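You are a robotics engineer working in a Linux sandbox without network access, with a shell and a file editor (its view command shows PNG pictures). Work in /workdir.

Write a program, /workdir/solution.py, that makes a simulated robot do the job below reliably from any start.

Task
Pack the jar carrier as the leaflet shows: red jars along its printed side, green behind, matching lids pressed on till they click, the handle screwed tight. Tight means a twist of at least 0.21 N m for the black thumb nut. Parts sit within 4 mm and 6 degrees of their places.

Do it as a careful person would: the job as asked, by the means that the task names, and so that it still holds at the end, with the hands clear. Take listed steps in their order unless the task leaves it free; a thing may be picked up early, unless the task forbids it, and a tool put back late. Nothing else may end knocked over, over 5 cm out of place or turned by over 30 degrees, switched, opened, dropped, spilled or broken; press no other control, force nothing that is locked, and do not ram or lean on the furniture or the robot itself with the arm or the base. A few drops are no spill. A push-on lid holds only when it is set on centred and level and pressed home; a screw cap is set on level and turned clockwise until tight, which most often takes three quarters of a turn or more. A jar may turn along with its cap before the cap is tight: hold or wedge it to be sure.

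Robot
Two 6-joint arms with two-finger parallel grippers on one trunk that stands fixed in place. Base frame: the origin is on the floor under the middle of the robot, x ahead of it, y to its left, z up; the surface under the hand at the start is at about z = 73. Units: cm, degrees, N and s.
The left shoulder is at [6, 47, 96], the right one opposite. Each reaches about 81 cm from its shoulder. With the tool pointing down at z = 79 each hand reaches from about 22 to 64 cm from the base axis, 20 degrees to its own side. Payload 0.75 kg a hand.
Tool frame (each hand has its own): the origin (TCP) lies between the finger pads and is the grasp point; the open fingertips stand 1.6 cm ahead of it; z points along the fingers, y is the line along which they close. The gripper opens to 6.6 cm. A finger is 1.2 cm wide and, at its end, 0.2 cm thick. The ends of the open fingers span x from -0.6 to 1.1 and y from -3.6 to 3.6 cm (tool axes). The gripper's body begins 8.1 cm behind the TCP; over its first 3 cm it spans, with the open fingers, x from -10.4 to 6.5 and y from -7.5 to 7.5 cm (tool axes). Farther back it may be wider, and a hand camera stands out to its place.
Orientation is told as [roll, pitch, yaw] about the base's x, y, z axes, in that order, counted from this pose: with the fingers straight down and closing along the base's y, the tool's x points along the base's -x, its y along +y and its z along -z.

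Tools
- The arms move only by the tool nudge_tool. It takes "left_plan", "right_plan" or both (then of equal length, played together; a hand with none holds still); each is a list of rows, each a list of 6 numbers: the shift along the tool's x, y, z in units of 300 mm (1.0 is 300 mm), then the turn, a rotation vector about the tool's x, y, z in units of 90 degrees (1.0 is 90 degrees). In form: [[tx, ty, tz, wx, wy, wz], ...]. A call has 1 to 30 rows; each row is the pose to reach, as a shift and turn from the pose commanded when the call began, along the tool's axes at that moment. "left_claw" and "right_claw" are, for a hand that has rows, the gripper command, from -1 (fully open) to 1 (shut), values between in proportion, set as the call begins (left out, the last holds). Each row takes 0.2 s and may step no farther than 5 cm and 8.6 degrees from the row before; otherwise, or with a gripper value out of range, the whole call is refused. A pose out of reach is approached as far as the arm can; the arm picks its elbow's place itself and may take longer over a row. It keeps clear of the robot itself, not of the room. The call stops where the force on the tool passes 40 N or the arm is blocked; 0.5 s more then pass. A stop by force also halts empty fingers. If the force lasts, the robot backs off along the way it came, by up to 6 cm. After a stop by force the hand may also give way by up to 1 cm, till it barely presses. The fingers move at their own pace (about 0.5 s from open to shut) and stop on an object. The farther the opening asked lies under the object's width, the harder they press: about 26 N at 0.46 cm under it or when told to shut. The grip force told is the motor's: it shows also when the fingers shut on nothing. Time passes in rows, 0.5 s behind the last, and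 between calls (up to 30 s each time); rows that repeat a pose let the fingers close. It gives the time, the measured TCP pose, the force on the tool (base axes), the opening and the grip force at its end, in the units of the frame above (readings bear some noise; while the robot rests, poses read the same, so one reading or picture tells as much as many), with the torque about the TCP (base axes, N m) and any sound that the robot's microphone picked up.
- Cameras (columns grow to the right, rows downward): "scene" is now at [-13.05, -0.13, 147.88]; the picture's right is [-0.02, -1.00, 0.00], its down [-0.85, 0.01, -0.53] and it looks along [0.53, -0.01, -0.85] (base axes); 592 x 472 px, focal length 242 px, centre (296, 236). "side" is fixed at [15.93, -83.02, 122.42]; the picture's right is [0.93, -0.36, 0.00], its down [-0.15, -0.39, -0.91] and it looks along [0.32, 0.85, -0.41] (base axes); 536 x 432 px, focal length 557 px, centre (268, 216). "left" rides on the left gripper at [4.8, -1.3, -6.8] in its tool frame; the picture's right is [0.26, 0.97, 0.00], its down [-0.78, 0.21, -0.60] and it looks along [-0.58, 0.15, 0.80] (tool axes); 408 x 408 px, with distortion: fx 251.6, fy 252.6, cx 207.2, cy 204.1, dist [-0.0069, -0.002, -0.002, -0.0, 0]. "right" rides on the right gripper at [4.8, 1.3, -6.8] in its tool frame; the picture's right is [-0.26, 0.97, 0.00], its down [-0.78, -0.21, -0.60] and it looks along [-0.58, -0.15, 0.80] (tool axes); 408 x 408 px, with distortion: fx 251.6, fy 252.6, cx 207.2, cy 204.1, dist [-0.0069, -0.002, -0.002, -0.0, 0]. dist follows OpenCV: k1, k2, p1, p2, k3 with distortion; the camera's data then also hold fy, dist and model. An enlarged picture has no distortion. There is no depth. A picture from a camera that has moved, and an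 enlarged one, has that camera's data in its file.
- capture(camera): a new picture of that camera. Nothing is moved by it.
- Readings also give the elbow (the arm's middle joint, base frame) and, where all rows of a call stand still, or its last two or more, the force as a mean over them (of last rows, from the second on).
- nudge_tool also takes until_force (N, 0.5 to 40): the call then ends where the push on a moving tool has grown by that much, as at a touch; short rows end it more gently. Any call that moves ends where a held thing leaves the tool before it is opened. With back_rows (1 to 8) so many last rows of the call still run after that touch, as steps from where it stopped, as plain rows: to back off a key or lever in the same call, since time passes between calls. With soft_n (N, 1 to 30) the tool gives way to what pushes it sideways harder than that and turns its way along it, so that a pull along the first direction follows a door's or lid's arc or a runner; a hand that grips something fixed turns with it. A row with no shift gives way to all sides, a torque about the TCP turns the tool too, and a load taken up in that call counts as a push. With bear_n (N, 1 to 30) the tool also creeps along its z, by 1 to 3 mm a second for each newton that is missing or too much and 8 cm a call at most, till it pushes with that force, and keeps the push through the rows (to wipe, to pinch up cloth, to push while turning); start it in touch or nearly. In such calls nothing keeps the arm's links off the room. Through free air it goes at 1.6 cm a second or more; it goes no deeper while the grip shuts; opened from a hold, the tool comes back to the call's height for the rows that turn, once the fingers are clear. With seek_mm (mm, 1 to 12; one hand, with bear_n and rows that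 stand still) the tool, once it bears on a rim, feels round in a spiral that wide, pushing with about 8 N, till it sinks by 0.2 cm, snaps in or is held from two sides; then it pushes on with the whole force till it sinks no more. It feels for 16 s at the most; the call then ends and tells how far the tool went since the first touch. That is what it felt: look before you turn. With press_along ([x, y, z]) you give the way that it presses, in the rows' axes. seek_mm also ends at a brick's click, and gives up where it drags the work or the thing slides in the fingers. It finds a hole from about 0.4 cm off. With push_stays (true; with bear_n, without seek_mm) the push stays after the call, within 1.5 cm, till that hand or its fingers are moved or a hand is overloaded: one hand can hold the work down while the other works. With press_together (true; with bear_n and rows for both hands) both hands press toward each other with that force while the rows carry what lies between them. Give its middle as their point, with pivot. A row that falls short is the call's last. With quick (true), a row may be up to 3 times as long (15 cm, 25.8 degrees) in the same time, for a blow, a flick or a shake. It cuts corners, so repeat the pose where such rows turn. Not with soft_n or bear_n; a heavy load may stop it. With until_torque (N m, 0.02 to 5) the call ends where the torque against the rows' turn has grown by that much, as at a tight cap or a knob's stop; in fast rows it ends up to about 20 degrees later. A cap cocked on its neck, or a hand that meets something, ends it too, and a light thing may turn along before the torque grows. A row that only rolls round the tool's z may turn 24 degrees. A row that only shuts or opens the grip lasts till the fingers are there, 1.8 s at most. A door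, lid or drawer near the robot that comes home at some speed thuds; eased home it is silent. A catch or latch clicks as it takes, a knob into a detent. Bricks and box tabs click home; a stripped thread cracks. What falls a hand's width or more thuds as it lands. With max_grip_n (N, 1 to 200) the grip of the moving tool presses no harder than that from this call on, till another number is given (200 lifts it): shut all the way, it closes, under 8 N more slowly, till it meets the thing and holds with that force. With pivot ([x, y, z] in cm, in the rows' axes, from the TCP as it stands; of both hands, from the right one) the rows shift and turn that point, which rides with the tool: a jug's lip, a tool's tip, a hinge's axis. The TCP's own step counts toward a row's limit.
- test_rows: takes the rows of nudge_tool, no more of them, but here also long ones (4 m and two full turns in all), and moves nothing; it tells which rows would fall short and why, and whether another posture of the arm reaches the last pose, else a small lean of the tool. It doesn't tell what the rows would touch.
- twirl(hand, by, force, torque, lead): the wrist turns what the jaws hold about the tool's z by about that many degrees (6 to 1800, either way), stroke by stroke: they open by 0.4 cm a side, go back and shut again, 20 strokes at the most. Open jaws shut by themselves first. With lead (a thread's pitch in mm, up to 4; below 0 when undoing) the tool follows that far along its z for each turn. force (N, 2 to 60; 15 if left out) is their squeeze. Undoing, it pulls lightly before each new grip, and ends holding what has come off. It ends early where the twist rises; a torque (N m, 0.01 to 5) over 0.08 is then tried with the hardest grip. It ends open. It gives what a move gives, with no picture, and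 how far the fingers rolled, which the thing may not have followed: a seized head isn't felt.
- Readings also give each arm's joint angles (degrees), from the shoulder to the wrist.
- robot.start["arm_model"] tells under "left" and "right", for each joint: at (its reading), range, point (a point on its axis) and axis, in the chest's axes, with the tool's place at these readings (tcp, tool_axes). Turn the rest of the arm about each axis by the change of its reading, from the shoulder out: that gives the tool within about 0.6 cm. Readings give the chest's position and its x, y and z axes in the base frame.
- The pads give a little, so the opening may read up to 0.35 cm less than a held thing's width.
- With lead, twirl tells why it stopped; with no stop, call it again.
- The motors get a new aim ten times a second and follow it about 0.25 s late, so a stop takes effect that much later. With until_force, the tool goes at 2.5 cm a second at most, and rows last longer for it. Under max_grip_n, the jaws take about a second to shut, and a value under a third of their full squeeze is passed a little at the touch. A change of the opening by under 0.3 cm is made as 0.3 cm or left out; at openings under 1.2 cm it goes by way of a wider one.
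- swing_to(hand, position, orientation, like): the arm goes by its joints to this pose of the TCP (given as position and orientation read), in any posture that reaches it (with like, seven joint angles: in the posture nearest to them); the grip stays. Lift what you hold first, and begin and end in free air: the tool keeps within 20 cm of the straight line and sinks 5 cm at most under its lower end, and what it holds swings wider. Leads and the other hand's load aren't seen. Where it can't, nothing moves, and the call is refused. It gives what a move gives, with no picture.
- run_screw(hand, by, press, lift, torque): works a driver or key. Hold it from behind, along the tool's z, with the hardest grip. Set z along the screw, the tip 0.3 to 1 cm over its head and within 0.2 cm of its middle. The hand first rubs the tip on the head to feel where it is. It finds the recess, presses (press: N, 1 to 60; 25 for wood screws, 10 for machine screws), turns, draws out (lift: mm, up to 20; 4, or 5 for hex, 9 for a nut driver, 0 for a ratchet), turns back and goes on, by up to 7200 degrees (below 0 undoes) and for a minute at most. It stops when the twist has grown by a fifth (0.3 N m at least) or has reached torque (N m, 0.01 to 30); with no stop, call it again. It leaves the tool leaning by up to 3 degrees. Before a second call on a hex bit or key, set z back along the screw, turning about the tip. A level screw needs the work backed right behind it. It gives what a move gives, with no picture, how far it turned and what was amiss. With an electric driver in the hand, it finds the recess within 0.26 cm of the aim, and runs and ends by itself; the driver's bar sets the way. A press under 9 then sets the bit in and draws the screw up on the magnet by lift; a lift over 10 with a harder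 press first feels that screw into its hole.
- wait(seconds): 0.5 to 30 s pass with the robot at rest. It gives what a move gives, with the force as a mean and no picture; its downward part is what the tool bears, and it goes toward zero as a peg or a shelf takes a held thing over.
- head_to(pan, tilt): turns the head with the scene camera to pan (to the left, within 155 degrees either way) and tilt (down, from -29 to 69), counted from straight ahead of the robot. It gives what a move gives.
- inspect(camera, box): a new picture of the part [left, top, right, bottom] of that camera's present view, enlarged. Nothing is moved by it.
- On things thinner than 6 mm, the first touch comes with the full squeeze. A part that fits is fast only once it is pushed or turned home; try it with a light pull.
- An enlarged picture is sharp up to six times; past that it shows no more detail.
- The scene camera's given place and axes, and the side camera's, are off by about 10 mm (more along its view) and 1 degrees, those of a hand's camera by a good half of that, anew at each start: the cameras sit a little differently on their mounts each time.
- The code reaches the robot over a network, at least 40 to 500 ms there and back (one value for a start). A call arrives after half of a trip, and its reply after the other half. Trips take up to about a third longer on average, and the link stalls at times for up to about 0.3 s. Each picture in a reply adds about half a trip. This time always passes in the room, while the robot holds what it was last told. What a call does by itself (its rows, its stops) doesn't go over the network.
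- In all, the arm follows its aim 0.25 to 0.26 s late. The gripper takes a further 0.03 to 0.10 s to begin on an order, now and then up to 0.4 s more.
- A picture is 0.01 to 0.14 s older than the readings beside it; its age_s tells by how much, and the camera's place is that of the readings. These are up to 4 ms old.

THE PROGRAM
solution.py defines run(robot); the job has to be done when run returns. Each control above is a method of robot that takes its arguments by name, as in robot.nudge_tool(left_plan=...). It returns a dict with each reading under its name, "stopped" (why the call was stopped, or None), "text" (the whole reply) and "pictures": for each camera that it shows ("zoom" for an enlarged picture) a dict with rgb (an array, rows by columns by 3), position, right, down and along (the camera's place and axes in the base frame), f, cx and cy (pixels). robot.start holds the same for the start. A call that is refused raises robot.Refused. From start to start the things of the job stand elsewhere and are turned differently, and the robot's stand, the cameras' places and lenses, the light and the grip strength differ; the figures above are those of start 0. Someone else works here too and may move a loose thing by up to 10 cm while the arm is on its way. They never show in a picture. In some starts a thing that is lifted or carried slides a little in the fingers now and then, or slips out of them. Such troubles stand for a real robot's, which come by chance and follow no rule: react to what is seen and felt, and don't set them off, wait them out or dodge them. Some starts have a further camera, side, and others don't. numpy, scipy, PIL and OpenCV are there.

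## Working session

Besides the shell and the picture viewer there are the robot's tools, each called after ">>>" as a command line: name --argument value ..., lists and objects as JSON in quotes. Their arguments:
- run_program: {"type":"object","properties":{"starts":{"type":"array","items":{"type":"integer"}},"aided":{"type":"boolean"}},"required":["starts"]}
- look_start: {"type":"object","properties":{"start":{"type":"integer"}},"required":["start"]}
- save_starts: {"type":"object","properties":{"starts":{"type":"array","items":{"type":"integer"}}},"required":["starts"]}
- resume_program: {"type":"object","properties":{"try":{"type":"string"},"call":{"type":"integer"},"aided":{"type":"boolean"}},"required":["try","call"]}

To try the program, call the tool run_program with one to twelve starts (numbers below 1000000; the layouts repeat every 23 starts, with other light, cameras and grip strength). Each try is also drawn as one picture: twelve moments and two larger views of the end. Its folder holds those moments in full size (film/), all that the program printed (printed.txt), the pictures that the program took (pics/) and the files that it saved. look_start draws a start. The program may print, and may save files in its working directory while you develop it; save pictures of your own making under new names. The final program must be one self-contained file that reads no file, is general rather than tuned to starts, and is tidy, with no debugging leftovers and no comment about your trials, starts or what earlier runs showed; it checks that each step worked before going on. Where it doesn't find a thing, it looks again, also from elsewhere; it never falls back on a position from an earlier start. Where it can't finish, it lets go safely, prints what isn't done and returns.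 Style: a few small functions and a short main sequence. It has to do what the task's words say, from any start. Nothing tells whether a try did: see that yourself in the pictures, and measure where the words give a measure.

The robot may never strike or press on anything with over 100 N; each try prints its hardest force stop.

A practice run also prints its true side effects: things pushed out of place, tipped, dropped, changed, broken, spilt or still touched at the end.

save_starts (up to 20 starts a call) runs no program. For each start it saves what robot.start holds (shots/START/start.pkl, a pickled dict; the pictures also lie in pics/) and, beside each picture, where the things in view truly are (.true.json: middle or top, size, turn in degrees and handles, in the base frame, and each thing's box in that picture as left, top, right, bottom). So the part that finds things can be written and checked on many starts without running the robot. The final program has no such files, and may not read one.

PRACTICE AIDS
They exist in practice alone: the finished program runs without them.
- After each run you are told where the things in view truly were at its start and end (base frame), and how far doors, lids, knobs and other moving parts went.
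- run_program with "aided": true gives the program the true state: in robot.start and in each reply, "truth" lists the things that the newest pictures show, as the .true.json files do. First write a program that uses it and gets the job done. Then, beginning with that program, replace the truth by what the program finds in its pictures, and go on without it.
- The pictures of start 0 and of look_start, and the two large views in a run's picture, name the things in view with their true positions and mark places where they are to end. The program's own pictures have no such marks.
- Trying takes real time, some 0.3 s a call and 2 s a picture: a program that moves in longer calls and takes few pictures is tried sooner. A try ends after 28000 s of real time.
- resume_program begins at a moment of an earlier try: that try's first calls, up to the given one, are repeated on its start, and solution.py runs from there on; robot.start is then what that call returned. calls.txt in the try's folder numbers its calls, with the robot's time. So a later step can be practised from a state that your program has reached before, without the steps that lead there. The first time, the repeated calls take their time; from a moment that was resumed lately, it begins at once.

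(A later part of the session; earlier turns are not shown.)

View /workdir/runs/030_start25/film.png

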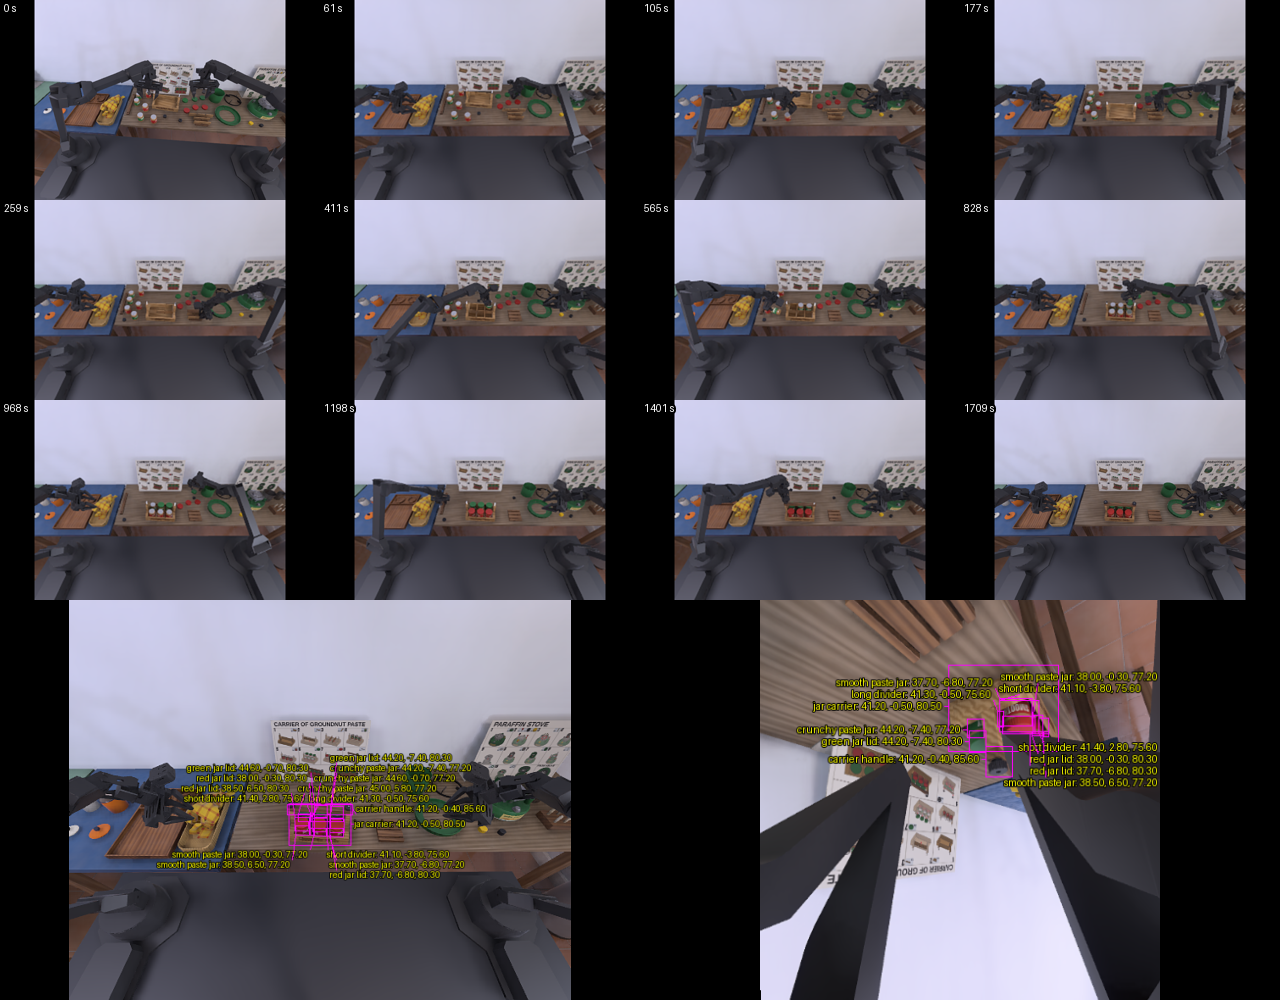

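>>> run_program --starts '[46,47,49,50,58,60,62,63,74,82,84,80]'

```text
start 46: the program ran to its end; ended at 1308 s after 712 calls; force stops 0; side effects: none; picture: runs/031_start46/film.png
truly, at the start (base frame, cm): jar carrier middle [54.0, -1.0, 80.5], turned -90.0 degrees; long divider middle [46.9, -26.4, 75.4], turned -88.0 degrees; short divider middle [39.9, -26.6, 75.4], turned -88.0 degrees; short divider middle [43.4, -26.5, 75.4], turned -88.0 degrees; smooth paste jar middle [39.7, 14.7, 76.4], turned 81.0 degrees; smooth paste jar middle [49.1, 17.3, 76.4], turned -91.0 degrees; smooth paste jar middle [61.2, 15.3, 76.4], turned -95.0 degrees; crunchy paste jar middle [41.9, 25.0, 76.4], turned -94.0 degrees; crunchy paste jar middle [51.5, 25.4, 76.4], turned -117.0 degrees; crunchy paste jar middle [61.7, 23.0, 76.4], turned 5.0 degrees; carrier handle middle [55.6, 31.7, 73.8], turned -1.0 degrees; red jar lid middle [53.4, -17.6, 73.7], turned -77.0 degrees; red jar lid middle [40.8, -14.7, 73.7], turned -100.0 degrees; red jar lid middle [53.7, -35.2, 73.7], turned -87.0 degrees; green jar lid middle [61.6, -17.0, 73.7], turned -95.0 degrees; green jar lid middle [54.3, -27.2, 73.7], turned -90.0 degrees
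truly, at the end (base frame, cm): jar carrier middle [39.9, -1.9, 80.5], turned -95.0 degrees; long divider middle [39.8, -1.9, 75.6], turned -95.0 degrees; short divider middle [40.2, 1.3, 75.6], turned 175.0 degrees; short divider middle [39.5, -5.3, 75.6], turned 174.0 degrees; smooth paste jar middle [37.2, 5.0, 77.2], turned 180.0 degrees; smooth paste jar middle [36.7, -1.7, 77.2], turned -112.0 degrees; smooth paste jar middle [36.0, -8.1, 77.2], turned -115.0 degrees; crunchy paste jar middle [43.2, -2.4, 77.2], turned -130.0 degrees; crunchy paste jar middle [43.8, 4.4, 77.2], turned -107.0 degrees; crunchy paste jar middle [42.7, -9.0, 77.2], turned -30.0 degrees; carrier handle middle [39.9, -1.9, 85.6], turned -95.0 degrees; red jar lid middle [36.7, -1.7, 80.3], turned -53.0 degrees; red jar lid middle [37.2, 5.0, 80.3], turned -168.0 degrees; red jar lid middle [36.0, -8.1, 80.3], turned -142.0 degrees; green jar lid middle [43.2, -2.4, 80.3], turned -41.0 degrees; green jar lid middle [42.7, -9.0, 80.3], turned -94.0 degrees
The carrier is packed.
calls 712 sim 1307.5 real 2466

start 47: the program ran to its end; ended at 1346 s after 733 calls; force stops 0; side effects: none; picture: runs/031_start47/film.png
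truly, at the start (base frame, cm): jar carrier middle [57.3, 3.9, 80.5], turned -91.0 degrees; long divider middle [42.0, -23.2, 75.4], turned -86.0 degrees; short divider middle [35.0, -23.7, 75.4], turned -86.0 degrees; short divider middle [38.5, -23.4, 75.4], turned -86.0 degrees; smooth paste jar middle [41.4, 16.2, 76.4], turned -115.0 degrees; smooth paste jar middle [52.3, 20.3, 76.4], turned -95.0 degrees; smooth paste jar middle [63.6, 20.7, 76.4], turned -98.0 degrees; crunchy paste jar middle [41.7, 27.9, 76.4], turned -123.0 degrees; crunchy paste jar middle [51.0, 28.9, 76.4], turned -82.0 degrees; crunchy paste jar middle [69.2, 30.1, 76.4], turned -73.0 degrees; carrier handle middle [51.0, 34.9, 73.8], turned 2.0 degrees; red jar lid middle [52.2, -13.1, 73.7], turned -83.0 degrees; red jar lid middle [49.5, -20.3, 73.7], turned -87.0 degrees; red jar lid middle [53.8, -27.6, 73.7], turned -89.0 degrees; green jar lid middle [63.0, -13.2, 73.7], turned 24.0 degrees; green jar lid middle [65.8, -22.4, 73.7], turned -100.0 degrees
truly, at the end (base frame, cm): jar carrier middle [40.5, 0.4, 80.5], turned -88.0 degrees; long divider middle [40.4, 0.4, 75.6], turned -87.0 degrees; short divider middle [40.3, 3.6, 75.6], turned -178.0 degrees; short divider middle [40.6, -3.0, 75.6], turned -178.0 degrees; smooth paste jar middle [37.5, -6.2, 77.2], turned -97.0 degrees; smooth paste jar middle [37.3, 0.2, 77.2], turned -153.0 degrees; smooth paste jar middle [37.0, 6.9, 77.2], turned -79.0 degrees; crunchy paste jar middle [44.1, -6.1, 77.2], turned 152.0 degrees; crunchy paste jar middle [43.9, 0.5, 77.2], turned -124.0 degrees; crunchy paste jar middle [43.5, 7.2, 77.2], turned -10.0 degrees; carrier handle middle [40.4, 0.5, 85.6], turned -87.0 degrees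; red jar lid middle [37.0, 6.9, 80.3], turned -140.0 degrees; red jar lid middle [37.5, -6.2, 80.3], turned -174.0 degrees; red jar lid middle [37.3, 0.2, 80.3], turned -56.0 degrees; green jar lid middle [44.1, -6.1, 80.3], turned -49.0 degrees; green jar lid middle [43.9, 0.5, 80.3], turned -38.0 degrees
Looking again: the short divider is not where it was
Looking again: stopped in row 5 (left hand): the held thing left the tool; the commanded p
Looking again: the red jar is not where it was
The carrier is packed.
calls 733 sim 1345.2 real 2604

start 49: the program ran to its end; ended at 1580 s after 876 calls; force stops 0; side effects: none; picture: runs/031_start49/film.png
truly, at the start (base frame, cm): jar carrier middle [56.4, -6.3, 80.5], turned -93.0 degrees; long divider middle [43.7, -33.0, 75.4], turned -85.0 degrees; short divider middle [36.8, -33.6, 75.4], turned -85.0 degrees; short divider middle [40.3, -33.3, 75.4], turned -85.0 degrees; smooth paste jar middle [40.4, 11.9, 76.4], turned -96.0 degrees; smooth paste jar middle [41.1, 2.2, 76.4], turned 90.0 degrees; smooth paste jar middle [50.0, 10.5, 76.4], turned -105.0 degrees; crunchy paste jar middle [45.9, 19.4, 76.4], turned -95.0 degrees; crunchy paste jar middle [59.2, 11.0, 76.4], turned -58.0 degrees; crunchy paste jar middle [70.5, 19.0, 76.4], turned -98.0 degrees; carrier handle middle [48.0, 25.2, 73.8], turned 0.0 degrees; red jar lid middle [55.1, -22.9, 73.7], turned -76.0 degrees; red jar lid middle [50.7, -31.6, 73.7], turned -93.0 degrees; red jar lid middle [53.5, -39.1, 73.7], turned -88.0 degrees; green jar lid middle [62.5, -23.3, 73.7], turned -90.0 degrees; green jar lid middle [58.1, -31.2, 73.7], turned -97.0 degrees
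truly, at the end (base frame, cm): jar carrier middle [40.0, -1.7, 80.5], turned -94.0 degrees; long divider middle [40.0, -1.8, 75.6], turned -94.0 degrees; short divider middle [40.2, 1.4, 75.6], turned 176.0 degrees; short divider middle [39.8, -5.1, 75.6], turned 176.0 degrees; smooth paste jar middle [36.3, -8.1, 77.2], turned -68.0 degrees; smooth paste jar middle [36.7, -1.3, 77.2], turned 144.0 degrees; smooth paste jar middle [37.3, 5.2, 77.2], turned 26.0 degrees; crunchy paste jar middle [43.3, -1.8, 77.2], turned -129.0 degrees; crunchy paste jar middle [42.9, -8.5, 77.2], turned -106.0 degrees; crunchy paste jar middle [43.8, 4.8, 77.2], turned -161.0 degrees; carrier handle middle [40.0, -1.6, 85.6], turned -94.0 degrees; red jar lid middle [36.3, -8.1, 80.3], turned -171.0 degrees; red jar lid middle [36.7, -1.3, 80.3], turned -36.0 degrees; red jar lid middle [37.3, 5.2, 80.3], turned -2.0 degrees; green jar lid middle [43.3, -1.8, 80.3], turned 11.0 degrees; green jar lid middle [42.9, -8.5, 80.3], turned 140.0 degrees
Trying again: the nut did not find its stud
Trying again: the nut did not find its stud
Looking again: the nut did not find its stud
Trying again: the nut did not find its stud
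The carrier is packed.
calls 876 sim 1579.4 real 3008

start 50: the program ran to its end; ended at 1119 s after 696 calls; force stops 0; side effects: none; picture: runs/031_start50/film.png
truly, at the start (base frame, cm): jar carrier middle [49.9, -0.6, 80.5], turned -84.0 degrees; long divider middle [44.1, -27.9, 75.4], turned -72.0 degrees; short divider middle [37.4, -30.1, 75.4], turned -72.0 degrees; short divider middle [40.7, -29.0, 75.4], turned -72.0 degrees; smooth paste jar middle [36.1, 10.0, 76.4], turned -98.0 degrees; smooth paste jar middle [63.5, 4.5, 76.4], turned -114.0 degrees; smooth paste jar middle [60.7, 17.0, 76.4], turned 175.0 degrees; crunchy paste jar middle [44.8, 20.0, 76.4], turned -86.0 degrees; crunchy paste jar middle [53.0, 23.1, 76.4], turned 61.0 degrees; crunchy paste jar middle [67.4, 25.9, 76.4], turned -80.0 degrees; carrier handle middle [50.6, 31.7, 73.8], turned 0.0 degrees; red jar lid middle [53.6, -18.2, 73.7], turned -64.0 degrees; red jar lid middle [55.6, -27.7, 73.7], turned -86.0 degrees; red jar lid middle [53.4, -35.9, 73.7], turned -94.0 degrees; green jar lid middle [64.2, -13.9, 73.7], turned -94.0 degrees; green jar lid middle [63.7, -27.5, 73.7], turned 110.0 degrees
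truly, at the end (base frame, cm): jar carrier middle [41.3, -2.0, 80.5], turned -88.0 degrees; long divider middle [41.3, -2.1, 75.6], turned -88.0 degrees; short divider middle [41.1, 1.1, 75.6], turned -178.0 degrees; short divider middle [41.4, -5.5, 75.6], turned -178.0 degrees; smooth paste jar middle [38.1, -2.0, 77.2], turned -81.0 degrees; smooth paste jar middle [37.7, 4.5, 77.2], turned -97.0 degrees; smooth paste jar middle [38.4, -9.0, 77.2], turned 160.0 degrees; crunchy paste jar middle [44.7, -1.8, 77.2], turned -129.0 degrees; crunchy paste jar middle [44.8, -8.6, 77.2], turned -11.0 degrees; crunchy paste jar middle [44.3, 4.6, 77.2], turned -78.0 degrees; carrier handle middle [41.3, -2.0, 85.6], turned -88.0 degrees; red jar lid middle [38.1, -2.0, 80.3], turned -2.0 degrees; red jar lid middle [38.4, -9.0, 80.3], turned -130.0 degrees; red jar lid middle [37.7, 4.5, 80.3], turned 13.0 degrees; green jar lid middle [44.7, -1.8, 80.3], turned 13.0 degrees; green jar lid middle [44.8, -8.6, 80.3], turned 38.0 degrees
Looking again: the nut is not where it was
The carrier is packed.
calls 696 sim 1119.4 real 2188

start 58: the program ran to its end; ended at 1210 s after 667 calls; force stops 0; side effects: none; picture: runs/031_start58/film.png
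truly, at the start (base frame, cm): jar carrier middle [51.9, 2.9, 80.5], turned -88.0 degrees; long divider middle [44.0, -22.9, 75.4], turned -107.0 degrees; short divider middle [37.3, -20.9, 75.4], turned -107.0 degrees; short divider middle [40.7, -21.9, 75.4], turned -107.0 degrees; smooth paste jar middle [45.3, 21.0, 76.4], turned -85.0 degrees; smooth paste jar middle [53.1, 19.8, 76.4], turned -80.0 degrees; smooth paste jar middle [61.0, 21.4, 76.4], turned -82.0 degrees; crunchy paste jar middle [38.7, 29.1, 76.4], turned -95.0 degrees; crunchy paste jar middle [49.6, 30.4, 76.4], turned -78.0 degrees; crunchy paste jar middle [68.1, 30.7, 76.4], turned -86.0 degrees; carrier handle middle [54.8, 36.4, 73.8], turned -1.0 degrees; red jar lid middle [55.2, -13.8, 73.7], turned -86.0 degrees; red jar lid middle [51.5, -21.8, 73.7], turned -97.0 degrees; red jar lid middle [53.6, -30.7, 73.7], turned 137.0 degrees; green jar lid middle [64.0, -13.2, 73.7], turned -83.0 degrees; green jar lid middle [64.4, -21.2, 73.7], turned -83.0 degrees
truly, at the end (base frame, cm): jar carrier middle [41.2, -0.1, 80.5], turned -87.0 degrees; long divider middle [41.2, -0.1, 75.6], turned -87.0 degrees; short divider middle [41.1, 3.1, 75.6], turned -178.0 degrees; short divider middle [41.4, -3.4, 75.6], turned -177.0 degrees; smooth paste jar middle [38.0, -0.2, 77.2], turned -82.0 degrees; smooth paste jar middle [38.1, -7.0, 77.2], turned -107.0 degrees; smooth paste jar middle [37.6, 6.3, 77.2], turned 27.0 degrees; crunchy paste jar middle [44.2, 6.7, 77.2], turned -92.0 degrees; crunchy paste jar middle [44.7, 0.1, 77.2], turned -151.0 degrees; crunchy paste jar middle [44.8, -6.7, 77.2], turned -158.0 degrees; carrier handle middle [41.2, -0.1, 85.6], turned -87.0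 degrees; red jar lid middle [37.6, 6.3, 80.3], turned -36.0 degrees; red jar lid middle [38.1, -7.0, 80.3], turned -154.0 degrees; red jar lid middle [38.0, -0.2, 80.3], turned 155.0 degrees; green jar lid middle [44.8, -6.7, 80.3], turned -125.0 degrees; green jar lid middle [44.7, 0.1, 80.3], turned 7.0 degrees
Looking again: the green jar is not where it was
The carrier is packed.
calls 667 sim 1210.0 real 2268

start 60: the program ran to its end; ended at 1445 s after 690 calls; force stops 0; side effects: none; picture: runs/031_start60/film.png
truly, at the start (base frame, cm): jar carrier middle [57.5, -1.4, 80.5], turned -95.0 degrees; long divider middle [47.9, -25.2, 75.4], turned -94.0 degrees; short divider middle [40.9, -24.7, 75.4], turned -94.0 degrees; short divider middle [44.4, -24.9, 75.4], turned -94.0 degrees; smooth paste jar middle [42.7, 14.8, 76.4], turned -70.0 degrees; smooth paste jar middle [53.9, 17.3, 76.4], turned -93.0 degrees; smooth paste jar middle [64.2, 17.3, 76.4], turned -89.0 degrees; crunchy paste jar middle [36.3, 23.2, 76.4], turned -99.0 degrees; crunchy paste jar middle [45.8, 22.6, 76.4], turned -99.0 degrees; crunchy paste jar middle [60.8, 24.6, 76.4], turned -90.0 degrees; carrier handle middle [54.0, 30.4, 73.8], turned -2.0 degrees; red jar lid middle [55.0, -18.9, 73.7], turned -91.0 degrees; red jar lid middle [54.8, -26.6, 73.7], turned -92.0 degrees; red jar lid middle [55.2, -36.6, 73.7], turned -92.0 degrees; green jar lid middle [62.3, -18.3, 73.7], turned -92.0 degrees; green jar lid middle [62.0, -27.0, 73.7], turned -92.0 degrees
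truly, at the end (base frame, cm): jar carrier middle [40.6, -1.3, 80.5], turned -93.0 degrees; long divider middle [40.6, -1.3, 75.6], turned -93.0 degrees; short divider middle [40.8, 2.0, 75.6], turned 177.0 degrees; short divider middle [40.4, -4.6, 75.6], turned 177.0 degrees; smooth paste jar middle [37.1, -7.9, 77.2], turned -57.0 degrees; smooth paste jar middle [37.4, -1.2, 77.2], turned -114.0 degrees; smooth paste jar middle [37.7, 5.5, 77.2], turned -107.0 degrees; crunchy paste jar middle [44.3, 5.1, 77.2], turned -87.0 degrees; crunchy paste jar middle [44.0, -1.4, 77.2], turned -118.0 degrees; crunchy paste jar middle [43.6, -8.1, 77.2], turned -151.0 degrees; carrier handle middle [40.5, -1.3, 85.6], turned -93.0 degrees; red jar lid middle [37.1, -7.9, 80.3], turned -169.0 degrees; red jar lid middle [37.4, -1.2, 80.3], turned -79.0 degrees; red jar lid middle [37.7, 5.5, 80.3], turned 11.0 degrees; green jar lid middle [44.0, -1.4, 80.3], turned 8.0 degrees; green jar lid middle [43.6, -8.1, 80.3], turned -47.0 degrees
Looking again: the red jar is not where it was
The carrier is packed.
calls 690 sim 1444.6 real 2637

start 62: the program ran to its end; ended at 1202 s after 734 calls; force stops 0; side effects: none; picture: runs/031_start62/film.png
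truly, at the start (base frame, cm): jar carrier middle [50.6, -1.4, 80.5], turned -82.0 degrees; long divider middle [44.3, -25.0, 75.4], turned -108.0 degrees; short divider middle [37.7, -22.8, 75.4], turned -108.0 degrees; short divider middle [41.0, -23.9, 75.4], turned -108.0 degrees; smooth paste jar middle [41.3, 16.9, 76.4], turned -103.0 degrees; smooth paste jar middle [53.7, 15.2, 76.4], turned -86.0 degrees; smooth paste jar middle [63.6, 8.3, 76.4], turned -93.0 degrees; crunchy paste jar middle [42.7, 24.9, 76.4], turned -89.0 degrees; crunchy paste jar middle [50.9, 24.7, 76.4], turned 89.0 degrees; crunchy paste jar middle [58.2, 22.5, 76.4], turned -94.0 degrees; carrier handle middle [53.3, 31.5, 73.8], turned -2.0 degrees; red jar lid middle [53.7, -19.8, 73.7], turned -89.0 degrees; red jar lid middle [54.2, -27.2, 73.7], turned -86.0 degrees; red jar lid middle [55.6, -34.3, 73.7], turned 2.0 degrees; green jar lid middle [61.6, -19.0, 73.7], turned 68.0 degrees; green jar lid middle [63.6, -26.9, 73.7], turned -95.0 degrees
truly, at the end (base frame, cm): jar carrier middle [40.6, -1.7, 80.5], turned -86.0 degrees; long divider middle [40.7, -1.8, 75.6], turned -86.0 degrees; short divider middle [40.5, 1.5, 75.6], turned -176.0 degrees; short divider middle [40.9, -5.1, 75.6], turned -176.0 degrees; smooth paste jar middle [37.4, -1.9, 77.2], turned -84.0 degrees; smooth paste jar middle [37.9, -8.7, 77.2], turned -85.0 degrees; smooth paste jar middle [36.9, 4.6, 77.2], turned -91.0 degrees; crunchy paste jar middle [43.5, 5.1, 77.2], turned -70.0 degrees; crunchy paste jar middle [44.0, -1.6, 77.2], turned 46.0 degrees; crunchy paste jar middle [44.4, -8.2, 77.2], turned -134.0 degrees; carrier handle middle [40.8, -1.8, 85.6], turned -86.0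 degrees; red jar lid middle [37.9, -8.7, 80.3], turned -175.0 degrees; red jar lid middle [37.4, -1.9, 80.3], turned -97.0 degrees; red jar lid middle [36.9, 4.6, 80.3], turned 22.0 degrees; green jar lid middle [44.4, -8.2, 80.3], turned 12.0 degrees; green jar lid middle [44.0, -1.6, 80.3], turned -107.0 degrees
Trying again: the long divider has shifted
Looking again: the long divider can't be put down as it is held
The carrier is packed.
calls 734 sim 1201.7 real 2324

start 63: the program ran to its end; ended at 372 s after 170 calls; force stops 0; side effects: none; picture: runs/031_start63/film.png
truly, at the start (base frame, cm): jar carrier middle [52.9, -1.9, 80.5], turned -86.0 degrees; long divider middle [48.0, -30.3, 75.4], turned -89.0 degrees; short divider middle [41.0, -30.4, 75.4], turned -89.0 degrees; short divider middle [44.5, -30.3, 75.4], turned -89.0 degrees; smooth paste jar middle [44.1, 14.2, 76.4], turned -88.0 degrees; smooth paste jar middle [51.3, 15.9, 76.4], turned 4.0 degrees; smooth paste jar middle [58.8, 16.4, 76.4], turned -89.0 degrees; crunchy paste jar middle [39.9, 24.1, 76.4], turned -76.0 degrees; crunchy paste jar middle [50.0, 23.8, 76.4], turned -75.0 degrees; crunchy paste jar middle [70.9, 20.5, 76.4], turned -69.0 degrees; carrier handle middle [51.8, 31.4, 73.8], turned 0.0 degrees; red jar lid middle [54.2, -18.4, 73.7], turned -90.0 degrees; red jar lid middle [55.2, -27.0, 73.7], turned -93.0 degrees; red jar lid middle [54.1, -36.6, 73.7], turned -84.0 degrees; green jar lid middle [62.5, -18.3, 73.7], turned -90.0 degrees; green jar lid middle [62.5, -26.6, 73.7], turned -90.0 degrees
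truly, at the end (base frame, cm): jar carrier middle [41.5, -1.5, 80.5], turned -87.0 degrees; long divider middle [46.3, -30.4, 74.8], turned -89.0 degrees; short divider middle [40.8, -30.4, 75.4], turned -89.0 degrees; short divider middle [44.2, -30.4, 75.4], turned -89.0 degrees; smooth paste jar middle [44.1, 14.2, 76.4], turned -88.0 degrees; smooth paste jar middle [51.3, 15.9, 76.4], turned 4.0 degrees; smooth paste jar middle [58.8, 16.4, 76.4], turned -89.0 degrees; crunchy paste jar middle [39.9, 24.1, 76.4], turned -76.0 degrees; crunchy paste jar middle [50.0, 23.8, 76.4], turned -75.0 degrees; crunchy paste jar middle [70.9, 20.5, 76.4], turned -69.0 degrees; carrier handle middle [51.8, 31.4, 73.8], turned 0.0 degrees; red jar lid middle [54.2, -18.4, 73.7], turned -90.0 degrees; red jar lid middle [55.2, -27.0, 73.7], turned -93.0 degrees; red jar lid middle [54.1, -36.6, 73.7], turned -84.0 degrees; green jar lid middle [62.5, -18.3, 73.7], turned -90.0 degrees; green jar lid middle [62.5, -26.6, 73.7], turned -90.0 degrees
Trying again: the long divider has shifted
Looking again: the long divider can't be put down as it is held
Looking again: no loose long divider is to be seen
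Looking again: no loose long divider is to be seen
Looking again: the fingers did not close on the long divider
Looking again: the long divider is not where it was
Looking again: the long divider is not where it was
Looking again: the fingers did not close on the long divider
Giving up: the long divider could not be packed
Not done: long divider, short divider, short divider, green jar, green jar, green jar, red
calls 170 sim 371.8 real 750

start 74: the program ran to its end; ended at 2087 s after 1180 calls; force stops 0; side effects: none; picture: runs/031_start74/film.png
truly, at the start (base frame, cm): jar carrier middle [59.0, 9.0, 80.5], turned -90.0 degrees; long divider middle [48.2, -18.2, 75.4], turned -88.0 degrees; short divider middle [41.2, -18.5, 75.4], turned -88.0 degrees; short divider middle [44.7, -18.4, 75.4], turned -88.0 degrees; smooth paste jar middle [45.3, 25.4, 76.4], turned 27.0 degrees; smooth paste jar middle [54.7, 26.5, 76.4], turned -105.0 degrees; smooth paste jar middle [65.2, 26.9, 76.4], turned -89.0 degrees; crunchy paste jar middle [47.0, 33.8, 76.4], turned -104.0 degrees; crunchy paste jar middle [55.1, 35.6, 76.4], turned 96.0 degrees; crunchy paste jar middle [74.8, 31.3, 76.4], turned 113.0 degrees; carrier handle middle [58.0, 41.5, 73.8], turned 0.0 degrees; red jar lid middle [56.7, -7.3, 73.7], turned -87.0 degrees; red jar lid middle [55.1, -16.1, 73.7], turned 148.0 degrees; red jar lid middle [58.5, -26.1, 73.7], turned -104.0 degrees; green jar lid middle [66.2, -10.3, 73.7], turned -112.0 degrees; green jar lid middle [65.6, -18.3, 73.7], turned -1.0 degrees
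truly, at the end (base frame, cm): jar carrier middle [45.0, 3.7, 80.5], turned -88.0 degrees; long divider middle [45.0, 3.6, 75.6], turned -87.0 degrees; short divider middle [44.8, 6.8, 75.6], turned -178.0 degrees; short divider middle [45.2, 0.3, 75.6], turned -178.0 degrees; smooth paste jar middle [41.8, 3.4, 77.2], turned 14.0 degrees; smooth paste jar middle [42.0, -3.1, 77.2], turned -134.0 degrees; smooth paste jar middle [41.4, 10.2, 77.2], turned -87.0 degrees; crunchy paste jar middle [48.4, 3.7, 77.2], turned -132.0 degrees; crunchy paste jar middle [48.7, -2.8, 77.2], turned 8.0 degrees; crunchy paste jar middle [48.1, 10.2, 77.2], turned 161.0 degrees; carrier handle middle [44.9, 3.7, 85.6], turned -87.0 degrees; red jar lid middle [41.8, 3.4, 80.3], turned -87.0 degrees; red jar lid middle [42.0, -3.1, 80.3], turned 59.0 degrees; red jar lid middle [41.4, 10.2, 80.3], turned 4.0 degrees; green jar lid middle [48.4, 3.7, 80.3], turned -125.0 degrees; green jar lid middle [48.7, -2.8, 80.3], turned 1.0 degrees
Looking again: the short divider is not where it was
Looking again: the red lid sits badly and is out of reach
Looking again: the red lid sits badly and is out of reach
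Looking again: the red lid sits badly and is out of reach
Looking again: the red lid sits badly and is out of reach
Looking again: the red lid sits badly and is out of reach
Looking again: the red lid sits badly and is out of reach
Looking again: the red lid sits badly and is out of reach
Looking again: the red lid sits badly and is out of reach
Looking again: the red lid sits badly and is out of reach
Looking again: the red lid sits badly and is out of reach
Looking again: the red lid sits badly and is out of reach
Not done: short divider
calls 1180 sim 2070.7 real 3756

start 82: the program ran to its end; ended at 1309 s after 749 calls; force stops 0; side effects: none; picture: runs/031_start82/film.png
truly, at the start (base frame, cm): jar carrier middle [52.1, 10.4, 80.5], turned -91.0 degrees; long divider middle [44.0, -13.9, 75.4], turned -69.0 degrees; short divider middle [37.5, -16.3, 75.4], turned -69.0 degrees; short divider middle [40.7, -15.1, 75.4], turned -69.0 degrees; smooth paste jar middle [38.7, 20.5, 76.4], turned -67.0 degrees; smooth paste jar middle [49.4, 27.1, 76.4], turned -82.0 degrees; smooth paste jar middle [64.2, 21.8, 76.4], turned -99.0 degrees; crunchy paste jar middle [38.2, 35.3, 76.4], turned -91.0 degrees; crunchy paste jar middle [51.0, 34.7, 76.4], turned -104.0 degrees; crunchy paste jar middle [68.1, 35.6, 76.4], turned -72.0 degrees; carrier handle middle [53.0, 41.5, 73.8], turned 0.0 degrees; red jar lid middle [55.4, -8.3, 73.7], turned -83.0 degrees; red jar lid middle [52.4, -16.7, 73.7], turned -85.0 degrees; red jar lid middle [52.8, -25.4, 73.7], turned -69.0 degrees; green jar lid middle [63.2, -8.1, 73.7], turned -100.0 degrees; green jar lid middle [60.5, -15.8, 73.7], turned -91.0 degrees
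truly, at the end (base frame, cm): jar carrier middle [41.8, 4.6, 80.5], turned -90.0 degrees; long divider middle [41.7, 4.5, 75.6], turned -89.0 degrees; short divider middle [41.7, 1.2, 75.6], turned -179.0 degrees; short divider middle [41.6, 7.9, 75.6], turned -180.0 degrees; smooth paste jar middle [38.6, 4.6, 77.2], turned -86.0 degrees; smooth paste jar middle [38.7, -2.2, 77.2], turned -76.0 degrees; smooth paste jar middle [38.4, 11.3, 77.2], turned -98.0 degrees; crunchy paste jar middle [45.3, -2.0, 77.2], turned 165.0 degrees; crunchy paste jar middle [45.2, 4.6, 77.2], turned 152.0 degrees; crunchy paste jar middle [45.1, 11.1, 77.2], turned -160.0 degrees; carrier handle middle [41.8, 4.6, 85.6], turned -89.0 degrees; red jar lid middle [38.4, 11.3, 80.3], turned -96.0 degrees; red jar lid middle [38.7, -2.2, 80.3], turned -142.0 degrees; red jar lid middle [38.6, 4.6, 80.3], turned -67.0 degrees; green jar lid middle [45.2, 4.6, 80.3], turned -113.0 degrees; green jar lid middle [45.3, -2.0, 80.3], turned -60.0 degrees
Looking again: the red jar is not where it was
Looking again: stopped in row 5 (left hand): the held thing left the tool; the commanded p
The carrier is packed.
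calls 749 sim 1309.3 real 2534

start 84: the program ran to its end; ended at 1683 s after 793 calls; force stops 0; side effects: none; picture: runs/031_start84/film.png
truly, at the start (base frame, cm): jar carrier middle [56.7, 7.8, 80.5], turned -89.0 degrees; long divider middle [43.8, -7.5, 75.4], turned -72.0 degrees; short divider middle [37.1, -9.7, 75.4], turned -72.0 degrees; short divider middle [40.5, -8.6, 75.4], turned -72.0 degrees; smooth paste jar middle [44.3, 25.1, 76.4], turned -115.0 degrees; smooth paste jar middle [54.8, 24.7, 76.4], turned -91.0 degrees; smooth paste jar middle [62.9, 25.2, 76.4], turned -85.0 degrees; crunchy paste jar middle [41.3, 33.7, 76.4], turned -74.0 degrees; crunchy paste jar middle [52.0, 34.1, 76.4], turned -111.0 degrees; crunchy paste jar middle [61.3, 35.8, 76.4], turned -78.0 degrees; carrier handle middle [55.6, 42.0, 73.8], turned 1.0 degrees; red jar lid middle [52.5, -9.7, 73.7], turned -87.0 degrees; red jar lid middle [52.5, -17.4, 73.7], turned -101.0 degrees; red jar lid middle [55.0, -25.9, 73.7], turned -70.0 degrees; green jar lid middle [61.5, -8.4, 73.7], turned -99.0 degrees; green jar lid middle [61.1, -16.2, 73.7], turned -85.0 degrees
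truly, at the end (base frame, cm): jar carrier middle [43.8, 18.9, 80.5], turned -88.0 degrees; long divider middle [43.7, 18.9, 75.6], turned -88.0 degrees; short divider middle [43.7, 22.1, 75.6], turned 2.0 degrees; short divider middle [43.8, 15.6, 75.6], turned 2.0 degrees; smooth paste jar middle [40.6, 12.2, 77.2], turned -99.0 degrees; smooth paste jar middle [40.6, 18.7, 77.2], turned -30.0 degrees; smooth paste jar middle [40.4, 25.4, 77.2], turned -83.0 degrees; crunchy paste jar middle [47.0, 25.5, 77.2], turned 17.0 degrees; crunchy paste jar middle [47.1, 19.1, 77.2], turned -155.0 degrees; crunchy paste jar middle [47.2, 12.1, 77.2], turned -167.0 degrees; carrier handle middle [43.8, 18.8, 85.6], turned -88.0 degrees; red jar lid middle [40.6, 12.2, 80.3], turned -131.0 degrees; red jar lid middle [40.6, 18.7, 80.3], turned -9.0 degrees; red jar lid middle [40.4, 25.4, 80.3], turned 112.0 degrees; green jar lid middle [47.2, 12.1, 80.3], turned -67.0 degrees; green jar lid middle [47.1, 19.1, 80.3], turned -8.0 degrees
The carrier is packed.
calls 793 sim 1682.2 real 2910

start 80: the program ran to its end; ended at 1190 s after 718 calls; force stops 0; side effects: none; picture: runs/031_start80/film.png
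truly, at the start (base frame, cm): jar carrier middle [57.0, 7.7, 80.5], turned -93.0 degrees; long divider middle [43.6, -14.9, 75.4], turned -90.0 degrees; short divider middle [36.6, -14.9, 75.4], turned -90.0 degrees; short divider middle [40.1, -14.9, 75.4], turned -90.0 degrees; smooth paste jar middle [39.7, 17.8, 76.4], turned -79.0 degrees; smooth paste jar middle [53.0, 26.8, 76.4], turned -89.0 degrees; smooth paste jar middle [61.2, 25.3, 76.4], turned -91.0 degrees; crunchy paste jar middle [45.9, 29.8, 76.4], turned -102.0 degrees; crunchy paste jar middle [54.3, 33.7, 76.4], turned -88.0 degrees; crunchy paste jar middle [71.0, 34.7, 76.4], turned -167.0 degrees; carrier handle middle [52.1, 41.0, 73.8], turned 3.0 degrees; red jar lid middle [44.3, 0.2, 73.7], turned -112.0 degrees; red jar lid middle [50.3, -12.3, 73.7], turned -89.0 degrees; red jar lid middle [54.1, -26.2, 73.7], turned 173.0 degrees; green jar lid middle [61.5, -9.7, 73.7], turned -92.0 degrees; green jar lid middle [62.9, -17.1, 73.7], turned -95.0 degrees
truly, at the end (base frame, cm): jar carrier middle [40.1, 4.7, 80.5], turned -89.0 degrees; long divider middle [40.1, 4.8, 75.6], turned -89.0 degrees; short divider middle [40.1, 8.0, 75.6], turned -180.0 degrees; short divider middle [40.1, 1.5, 75.6], turned -179.0 degrees; smooth paste jar middle [37.0, -1.9, 77.2], turned -47.0 degrees; smooth paste jar middle [36.9, 4.7, 77.2], turned -102.0 degrees; smooth paste jar middle [36.6, 11.4, 77.2], turned 17.0 degrees; crunchy paste jar middle [43.5, -1.8, 77.2], turned -160.0 degrees; crunchy paste jar middle [43.5, 4.8, 77.2], turned 154.0 degrees; crunchy paste jar middle [43.4, 11.5, 77.2], turned -95.0 degrees; carrier handle middle [40.1, 4.7, 85.6], turned -89.0 degrees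; red jar lid middle [37.0, -1.9, 80.3], turned -165.0 degrees; red jar lid middle [36.9, 4.7, 80.3], turned -76.0 degrees; red jar lid middle [36.6, 11.4, 80.3], turned -65.0 degrees; green jar lid middle [43.4, 11.5, 80.3], turned -59.0 degrees; green jar lid middle [43.5, 4.8, 80.3], turned -63.0 degrees
Looking again: stopped in row 6 (left hand): the held thing left the tool; the commanded p
Looking again: stopped in row 7 (left hand): the held thing left the tool; the commanded p
The carrier is packed.
calls 718 sim 1190.2 real 2347
```

```bash
cd /workdir; n=$(grep -n "PICK long" runs/031_start63/log.txt | head -1 | cut -d: -f1); sed -n "$n,$((n+62))p" runs/031_start63/log.txt | cut -c1-185 | sed 's/ dq \[[^]]*\]//'
```

```text
  61  129.9 PICK long divider right at [ 48.08 -30.23] cost 4.1 lean 0 tcp [ 0.   -1.85  3.4 ]
  62  137.2  move r [3, 8, 4] to [ 48.09 -32.07  80.82] lean 0 err [0.04 0.04 0.19] 0.5 F [1.0, -0.9, 0.9] w 1.78
  63  137.2   look#27 scene mean 0.97 n9 rack 0.89 d[-0.  0.  0.]; long divider 0.94 d[-0.01  0.    0.  ] 
  64  137.2   look#28 right mean 0.75 n12  LOW rack:0.25 nut:0.09
  65  142.0  move r [1, 3] to [ 48.09 -32.06  79.22] lean 0 err [0.08 0.16 0.03] 0.3 F [0.2, 0.3, 1.0] w 1.78
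  66  142.0   look#29 right mean 0.66 n7 long divider 0.83 d[-0.01 -0.02  0.01] LOW rack:0.30 nut:0.05
  67  146.1  move r [1, 4] to [ 48.09 -32.08  77.  ] lean 0 err [ 0.05 -0.   -0.01] 0.2 F [1.0, 0.4, 1.5] w 1.78
  68  147.5  grip r (0,) w 0.38 f 32.9 F [0.3, 0.5, 6.8]
  68  147.5 BRING carrier [0.  0.  0.8]
  69  153.5  move r [8, 12, 2] to [41.83 -3.15 90.69] lean 0 err [-0.18 -0.04 -0.39] 0.3 F [2.4, 3.1, 1.7] w 0.38
  70  153.5   look#30 scene mean 0.95 n10 long divider 0.94 d[ 0.02 -0.16 -0.22] tilt 3.6; carrier 0.90 d[-0.03 -0.01  0.03] 
  71  153.5   look#31 right mean 0.71 n3  LOW green jar:0.30
  72  157.4  move r [2, 1, 1] to [41.81 -3.21 90.87] lean 3 err [ 0.11 -0.01 -0.1 ] 0.1 F [1.2, 1.9, -0.1] w 0.38
  73  157.4   look#32 scene mean 0.96 n10 long divider 0.95 d[-0.03 -0.03 -0.03] tilt 0.1; carrier 0.90 d[-0.   -0.    0.01] 
  74  157.4   look#33 right mean 0.62 n3  LOW green jar:0.11
  74  157.4 TIP_IN [0.  0.  0.8]
  75  162.0  move r [4, 3] to [41.8  -3.08 89.44] lean 7 err [0.07 0.2  0.44] 0.1 F [1.6, 0.6, 1.0] w 0.38
  76  162.0   look#34 scene mean 0.95 n11 long divider 0.89 d[-0.    0.04  0.04] tilt 4.1; carrier 0.90 d[0.   0.   0.01] 
  77  162.0   look#35 right mean 0.64 n3  LOW green jar:0.15
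  78  168.7  move r [6, 3, 7] to [41.83 -3.66 87.6 ] lean 3 err [-0.15  0.03  0.22] 0.5 F [-4.0, -3.5, -0.1] w 0.38
  79  168.7   look#36 scene mean 0.95 n9 long divider 0.97 d[0.01 0.02 0.04] tilt 0.3 
  80  168.7   look#37 right mean 0.61 n3  LOW green jar:0.16
  80  168.7 TIP_IN [0.  0.  0.8]
  81  175.0  move r [4, 11] to [41.8  -3.12 82.07] lean 7 err [0.07 0.06 0.25] 0.3 F [0.0, 0.0, -0.3] w 0.38
  82  175.0   look#38 scene mean 0.94 n8 long divider 0.95 d[-0.01  0.71  1.03] tilt 25.9; carrier 0.91 d[-0.01 -0.03  0.01] 
  83  175.0   look#39 right mean 0.45 n4  LOW green jar:0.47 green jar:0.30 red jar:0.29
  83  175.0 PRINT Trying again: the long divider has shifted
  84  184.0  move r [7, 12, 5] to [ 48.1  -31.83  84.97] lean 19 err [ 0.12 -0.05 -0.06] 0.2 F [1.6, 0.8, 1.6] w 0.38
  85  184.0   look#40 scene mean 0.72 n10 long divider 0.86 d[ 0.02 -0.07  0.02] tilt 0.1 LOW rack:0.40 short divider:0.07 short divider:0.09
  86  184.0   look#41 right mean 0.73 n8  LOW nut:0.12
  86  184.0 BRING carrier [0.  0.  0.8]
  86  184.0 PRINT Looking again: the long divider can't be put down as it is held
  86  184.0 CLEAR_HANDS
  86  184.0 PUT_BACK
  86  184.0 BRING rack [3.5 0.  0.6]
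  87  188.2  move r [3] to [ 48.08 -31.8   90.45] lean 19 err [ 0.   -0.05 -0.12] 0.4 F [-0.7, -0.1, -2.4] w 0.38
  88  188.2   look#42 scene mean 0.92 n12 long divider 0.92 d[0.01 0.01 0.05] tilt 0.4; rack 0.49 d[-0.18 -0.03 -0.  ] LOW rack:0.49
  89  188.2   look#43 right mean 0.74 n10 rack 0.33 d[ 0.09  0.03 -0.07] LOW carrier:0.16 rack:0.33 nut:0.18
  89  188.2 PUT_ANYWHERE
  90  192.3    TEXT nudge_tool heard: thud
  90  192.3  grip r (1.38,) w 1.36 f 0.1 F [1.8, 0.9, -1.6]
  91  194.0  move r [4] to [ 48.22 -31.8   93.55] lean 18 err [-0.21 -0.04 -0.1 ] 0.3 F [-0.8, 0.4, -2.1] w 1.36
  92  196.7  move r [8] to [ 30. -38. 100.] lean 40 err [0.1  0.14 0.57] 1.7 F [3.2, 1.0, 1.4] w 1.36
  92  196.7 FIND_THINGS
  95  196.7   look#44 scene mean 0.93 n20 green jar 0.92 d[ 0.01  0.01 -0.  ]; red jar 0.91 d[-0.    0.01 -0.  ]; green jar 0.89 d[ 0.01  0.   -0.  ] 
  95  196.7   look#45 scene mean 0.93 n20 green jar 0.92 d[ 0.  0. -0.]; red jar 0.91 d[-0.  0. -0.]; green jar 0.89 d[0. 0. 0.] 
  95  196.7 SURVEY lacking ['long divider']
  95  196.7   look#46 scene mean 0.91 n21 long divider 0.27 d[-0.01  0.   -0.  ] LOW long divider:0.27
  95  196.7   look#47 scene mean 0.92 n21 long divider 0.69 d[ 1.42  0.45 -0.  ] 
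  96  202.7  move l [6] to [48.15 23.97 94.6 ] lean 0 err [ 0.04  0.21 -0.38] 0.7 F [-3.6, 2.8, -1.3] w 6.58
  97  202.7   look#48 left mean 0.85 n6  
  97  202.7   look#49 left mean 0.85 n6 green jar 0.83 d[-0. -0.  0.]; red jar 0.71 d[0.   0.   0.01]; green jar -1.00 d[-0.   -0.    0.01] 
  97  202.7 SURVEY lacking ['long divider']
  98  207.2  move l [6] to [ 30.  38. 100.] lean 40 err [ 0.08 -0.07  0.48] 1.1 F [2.0, -0.2, 1.4] w 6.58
  99  210.5  move r [6] to [ 48.15 -23.97  94.6 ] lean 0 err [-0.08 -0.43 -0.64] 0.9 F [-4.0, -1.8, -1.6] w 6.58
 100  210.5   look#50 right mean 0.91 n8  LOW rack:0.36
 100  210.5   look#51 right mean 0.90 n8 green jar -1.00 d[-0.01  0.    0.02]; red jar -1.00 d[-0.01 -0.    0.02]; green jar -1.00 d[-0.01 -0.    0.03] 
 100  210.5 SURVEY lacking ['long divider']
 101  215.1  move r [6] to [ 30. -38. 100.] lean 40 err [ 0.03 -0.11  0.52] 0.9 F [2.5, 0.8, 0.5] w 6.58
 102  219.0  move l [8] to [40.15 11.97 94.6 ] lean 0 err [-0.2   0.21 -0.5 ] 1.0 F [-3.8, 3.5, 0.5] w 6.58
 103  219.0   look#52 left mean 0.85 n9  
 103  219.0   look#53 left mean 0.85 n9 green jar 0.86 d[-0. -0.  0.]; red jar 0.82 d[-0. -0.  0.]; green jar 0.85 d[-0.   -0.    0.01] 
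 103  219.0 SURVEY lacking ['long divider']
```

```bash
cd /workdir; n=$(grep -n "PICK long" runs/031_start62/log.txt | head -1 | cut -d: -f1); sed -n "$((n+7)),$((n+52))p" runs/031_start62/log.txt | cut -c1-185 | sed 's/ dq \[[^]]*\]//'
```

```text
  60  119.5  grip r (0,) w 0.37 f 32.2 F [0.5, 0.8, 5.3]
  60  119.5 BRING carrier [0.  0.  0.8]
  61  125.0  move r [8, 10, 2] to [42.42 -3.33 90.7 ] lean 0 err [-0.    0.44  0.06] 0.5 F [0.6, 0.0, 1.0] w 0.37
  62  125.0   look#26 scene mean 0.87 n10 long divider 0.97 d[ 0.03  0.03 -0.03] tilt 0.5; carrier 0.94 d[ 0.01 -0.   -0.01] 
  63  125.0   look#27 right mean 0.86 n3  
  63  125.0 TIP_IN [ 0.  -0.   0.8]
  64  128.4  move r [4, 3] to [42.41 -3.2  89.2 ] lean 4 err [-0.05 -0.17 -0.2 ] 0.1 F [-0.1, -0.2, 0.3] w 0.37
  65  128.4   look#28 scene mean 0.91 n11 long divider 0.82 d[-0.01 -0.02 -0.02] tilt 3.8; carrier 0.93 d[ 0.01 -0.01 -0.  ] LOW rack:0.47
  66  128.4   look#29 right mean 0.88 n3  
  67  132.9  move r [4, 3, 7] to [42.51 -3.77 87.37] lean 0 err [-0.02  0.12  0.33] 0.6 F [-3.4, -5.2, -0.8] w 0.37
  68  132.9   look#30 scene mean 0.94 n10 long divider 0.97 d[0.02 0.   0.01] tilt 0.5 
  69  132.9   look#31 right mean 0.86 n3  
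  69  132.9 TIP_IN [ 0.  -0.   0.8]
  70  137.8  move r [4, 12] to [42.42 -3.19 81.89] lean 4 err [0.08 0.08 0.38] 0.7 F [0.7, 0.6, 1.9] w 0.4
  71  137.8   look#32 scene mean 0.93 n8 long divider 0.90 d[-0.07  0.49  0.63] tilt 24.6; carrier 0.95 d[ 0.  0. -0.] 
  72  137.8   look#33 right mean 0.60 n3  LOW green jar:0.00
  72  137.8 PRINT Trying again: the long divider has shifted
  73  146.9  move r [7, 10, 5] to [ 44.58 -25.91  84.95] lean 20 err [-0.14  0.24  0.01] 0.2 F [1.0, 0.0, 0.2] w 0.4
  74  146.9   look#34 scene mean 0.94 n8 long divider 1.00 d[-0.    0.    0.12] tilt 0.6 
  75  146.9   look#35 right mean 0.94 n7  
  75  146.9 BRING carrier [0.  0.  0.8]
  75  146.9 PRINT Looking again: the long divider can't be put down as it is held
  75  146.9 CLEAR_HANDS
  75  146.9 PUT_BACK
  75  146.9 BRING rack [3.5 0.  0.6]
  76  149.4  move r [3] to [ 44.36 -25.87  90.46] lean 20 err [ 0.05  0.09 -0.16] 0.3 F [0.3, 0.6, -0.6] w 0.4
  77  149.4   look#36 scene mean 0.95 n12 long divider 0.91 d[-0.01  0.01  0.04] tilt 0.4; rack 0.90 d[-0.04  0.    0.  ] 
  78  149.4   look#37 right mean 0.91 n9  
  79  156.1  move r [1, 24] to [ 44.33 -25.87  78.45] lean 20 err [ 0.19 -0.14  0.27] 0.2 F [-0.3, -1.1, 5.5] w 0.37
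  80  156.1   look#38 scene mean 0.97 n7 long divider 0.98 d[-0.06 -0.18 -0.35] tilt 4.1; rack 0.95 d[-0.01  0.    0.  ] 
  81  156.1   look#39 right mean 0.70 n7  LOW green lid:0.00 green lid:0.48
  82  161.1  move r [4, 2] to [ 44.3  -25.95  78.79] lean 16 err [-0.13  0.04 -0.27] 0.3 F [-1.3, -0.5, 0.4] w 0.37
  83  161.1   look#40 scene mean 0.98 n6 long divider 0.97 d[ 0.01  0.   -0.01] tilt 0.4; rack 0.98 d[-0. -0.  0.] 
  84  161.1   look#41 right mean 0.71 n5  LOW green lid:0.00
  85  164.9  move r [2, 2] to [ 44.28 -25.99  78.79] lean 16 err [0.04 0.06 0.02] 0.4 F [0.6, 1.3, 1.4] w 0.37
  86  164.9   look#42 scene mean 0.98 n7 long divider 0.97 d[0. 0. 0.] tilt 0.5; rack 0.98 d[0.01 0.   0.  ] 
  87  164.9   look#43 right mean 0.70 n6  LOW green lid:0.03
  87  164.9 SEAT rack [3.5 0.  0.6]
  88  168.5  move r [4] to [ 44.29 -25.98  77.29] lean 16 err [0.16 0.04 0.96] 0.4 F [-6.6, -1.9, 14.2] w 0.4
  89  169.7  press r 3 err [0.2  0.06 0.  ] 0.5 F [1.8, 1.1, 10.3] T [0.16, -0.07, -0.01] w 0.37
  90  170.8  press r 1.5 err [ 0.01  0.   -0.01] 0.1 F [0.5, 1.2, 7.2] T [-0.01, 0.06, -0.08] w 0.37
  90  170.8 RELEASE rack
  91  172.1  grip r (1.37,) w 1.4 f 0.0 F [-0.3, 0.1, 1.8]
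  92  173.7  move r [4] to [ 44.51 -25.98  80.29] lean 16 err [ 0.   -0.07  0.01] 0.2 F [-1.3, -0.1, -2.1] w 1.4
  93  173.7   look#44 scene mean 0.97 n7 long divider 0.97 d[ 0.02 -0.01  0.  ] 
  94  173.7   look#45 right mean 0.70 n8  LOW green lid:0.00 rack:0.48
```

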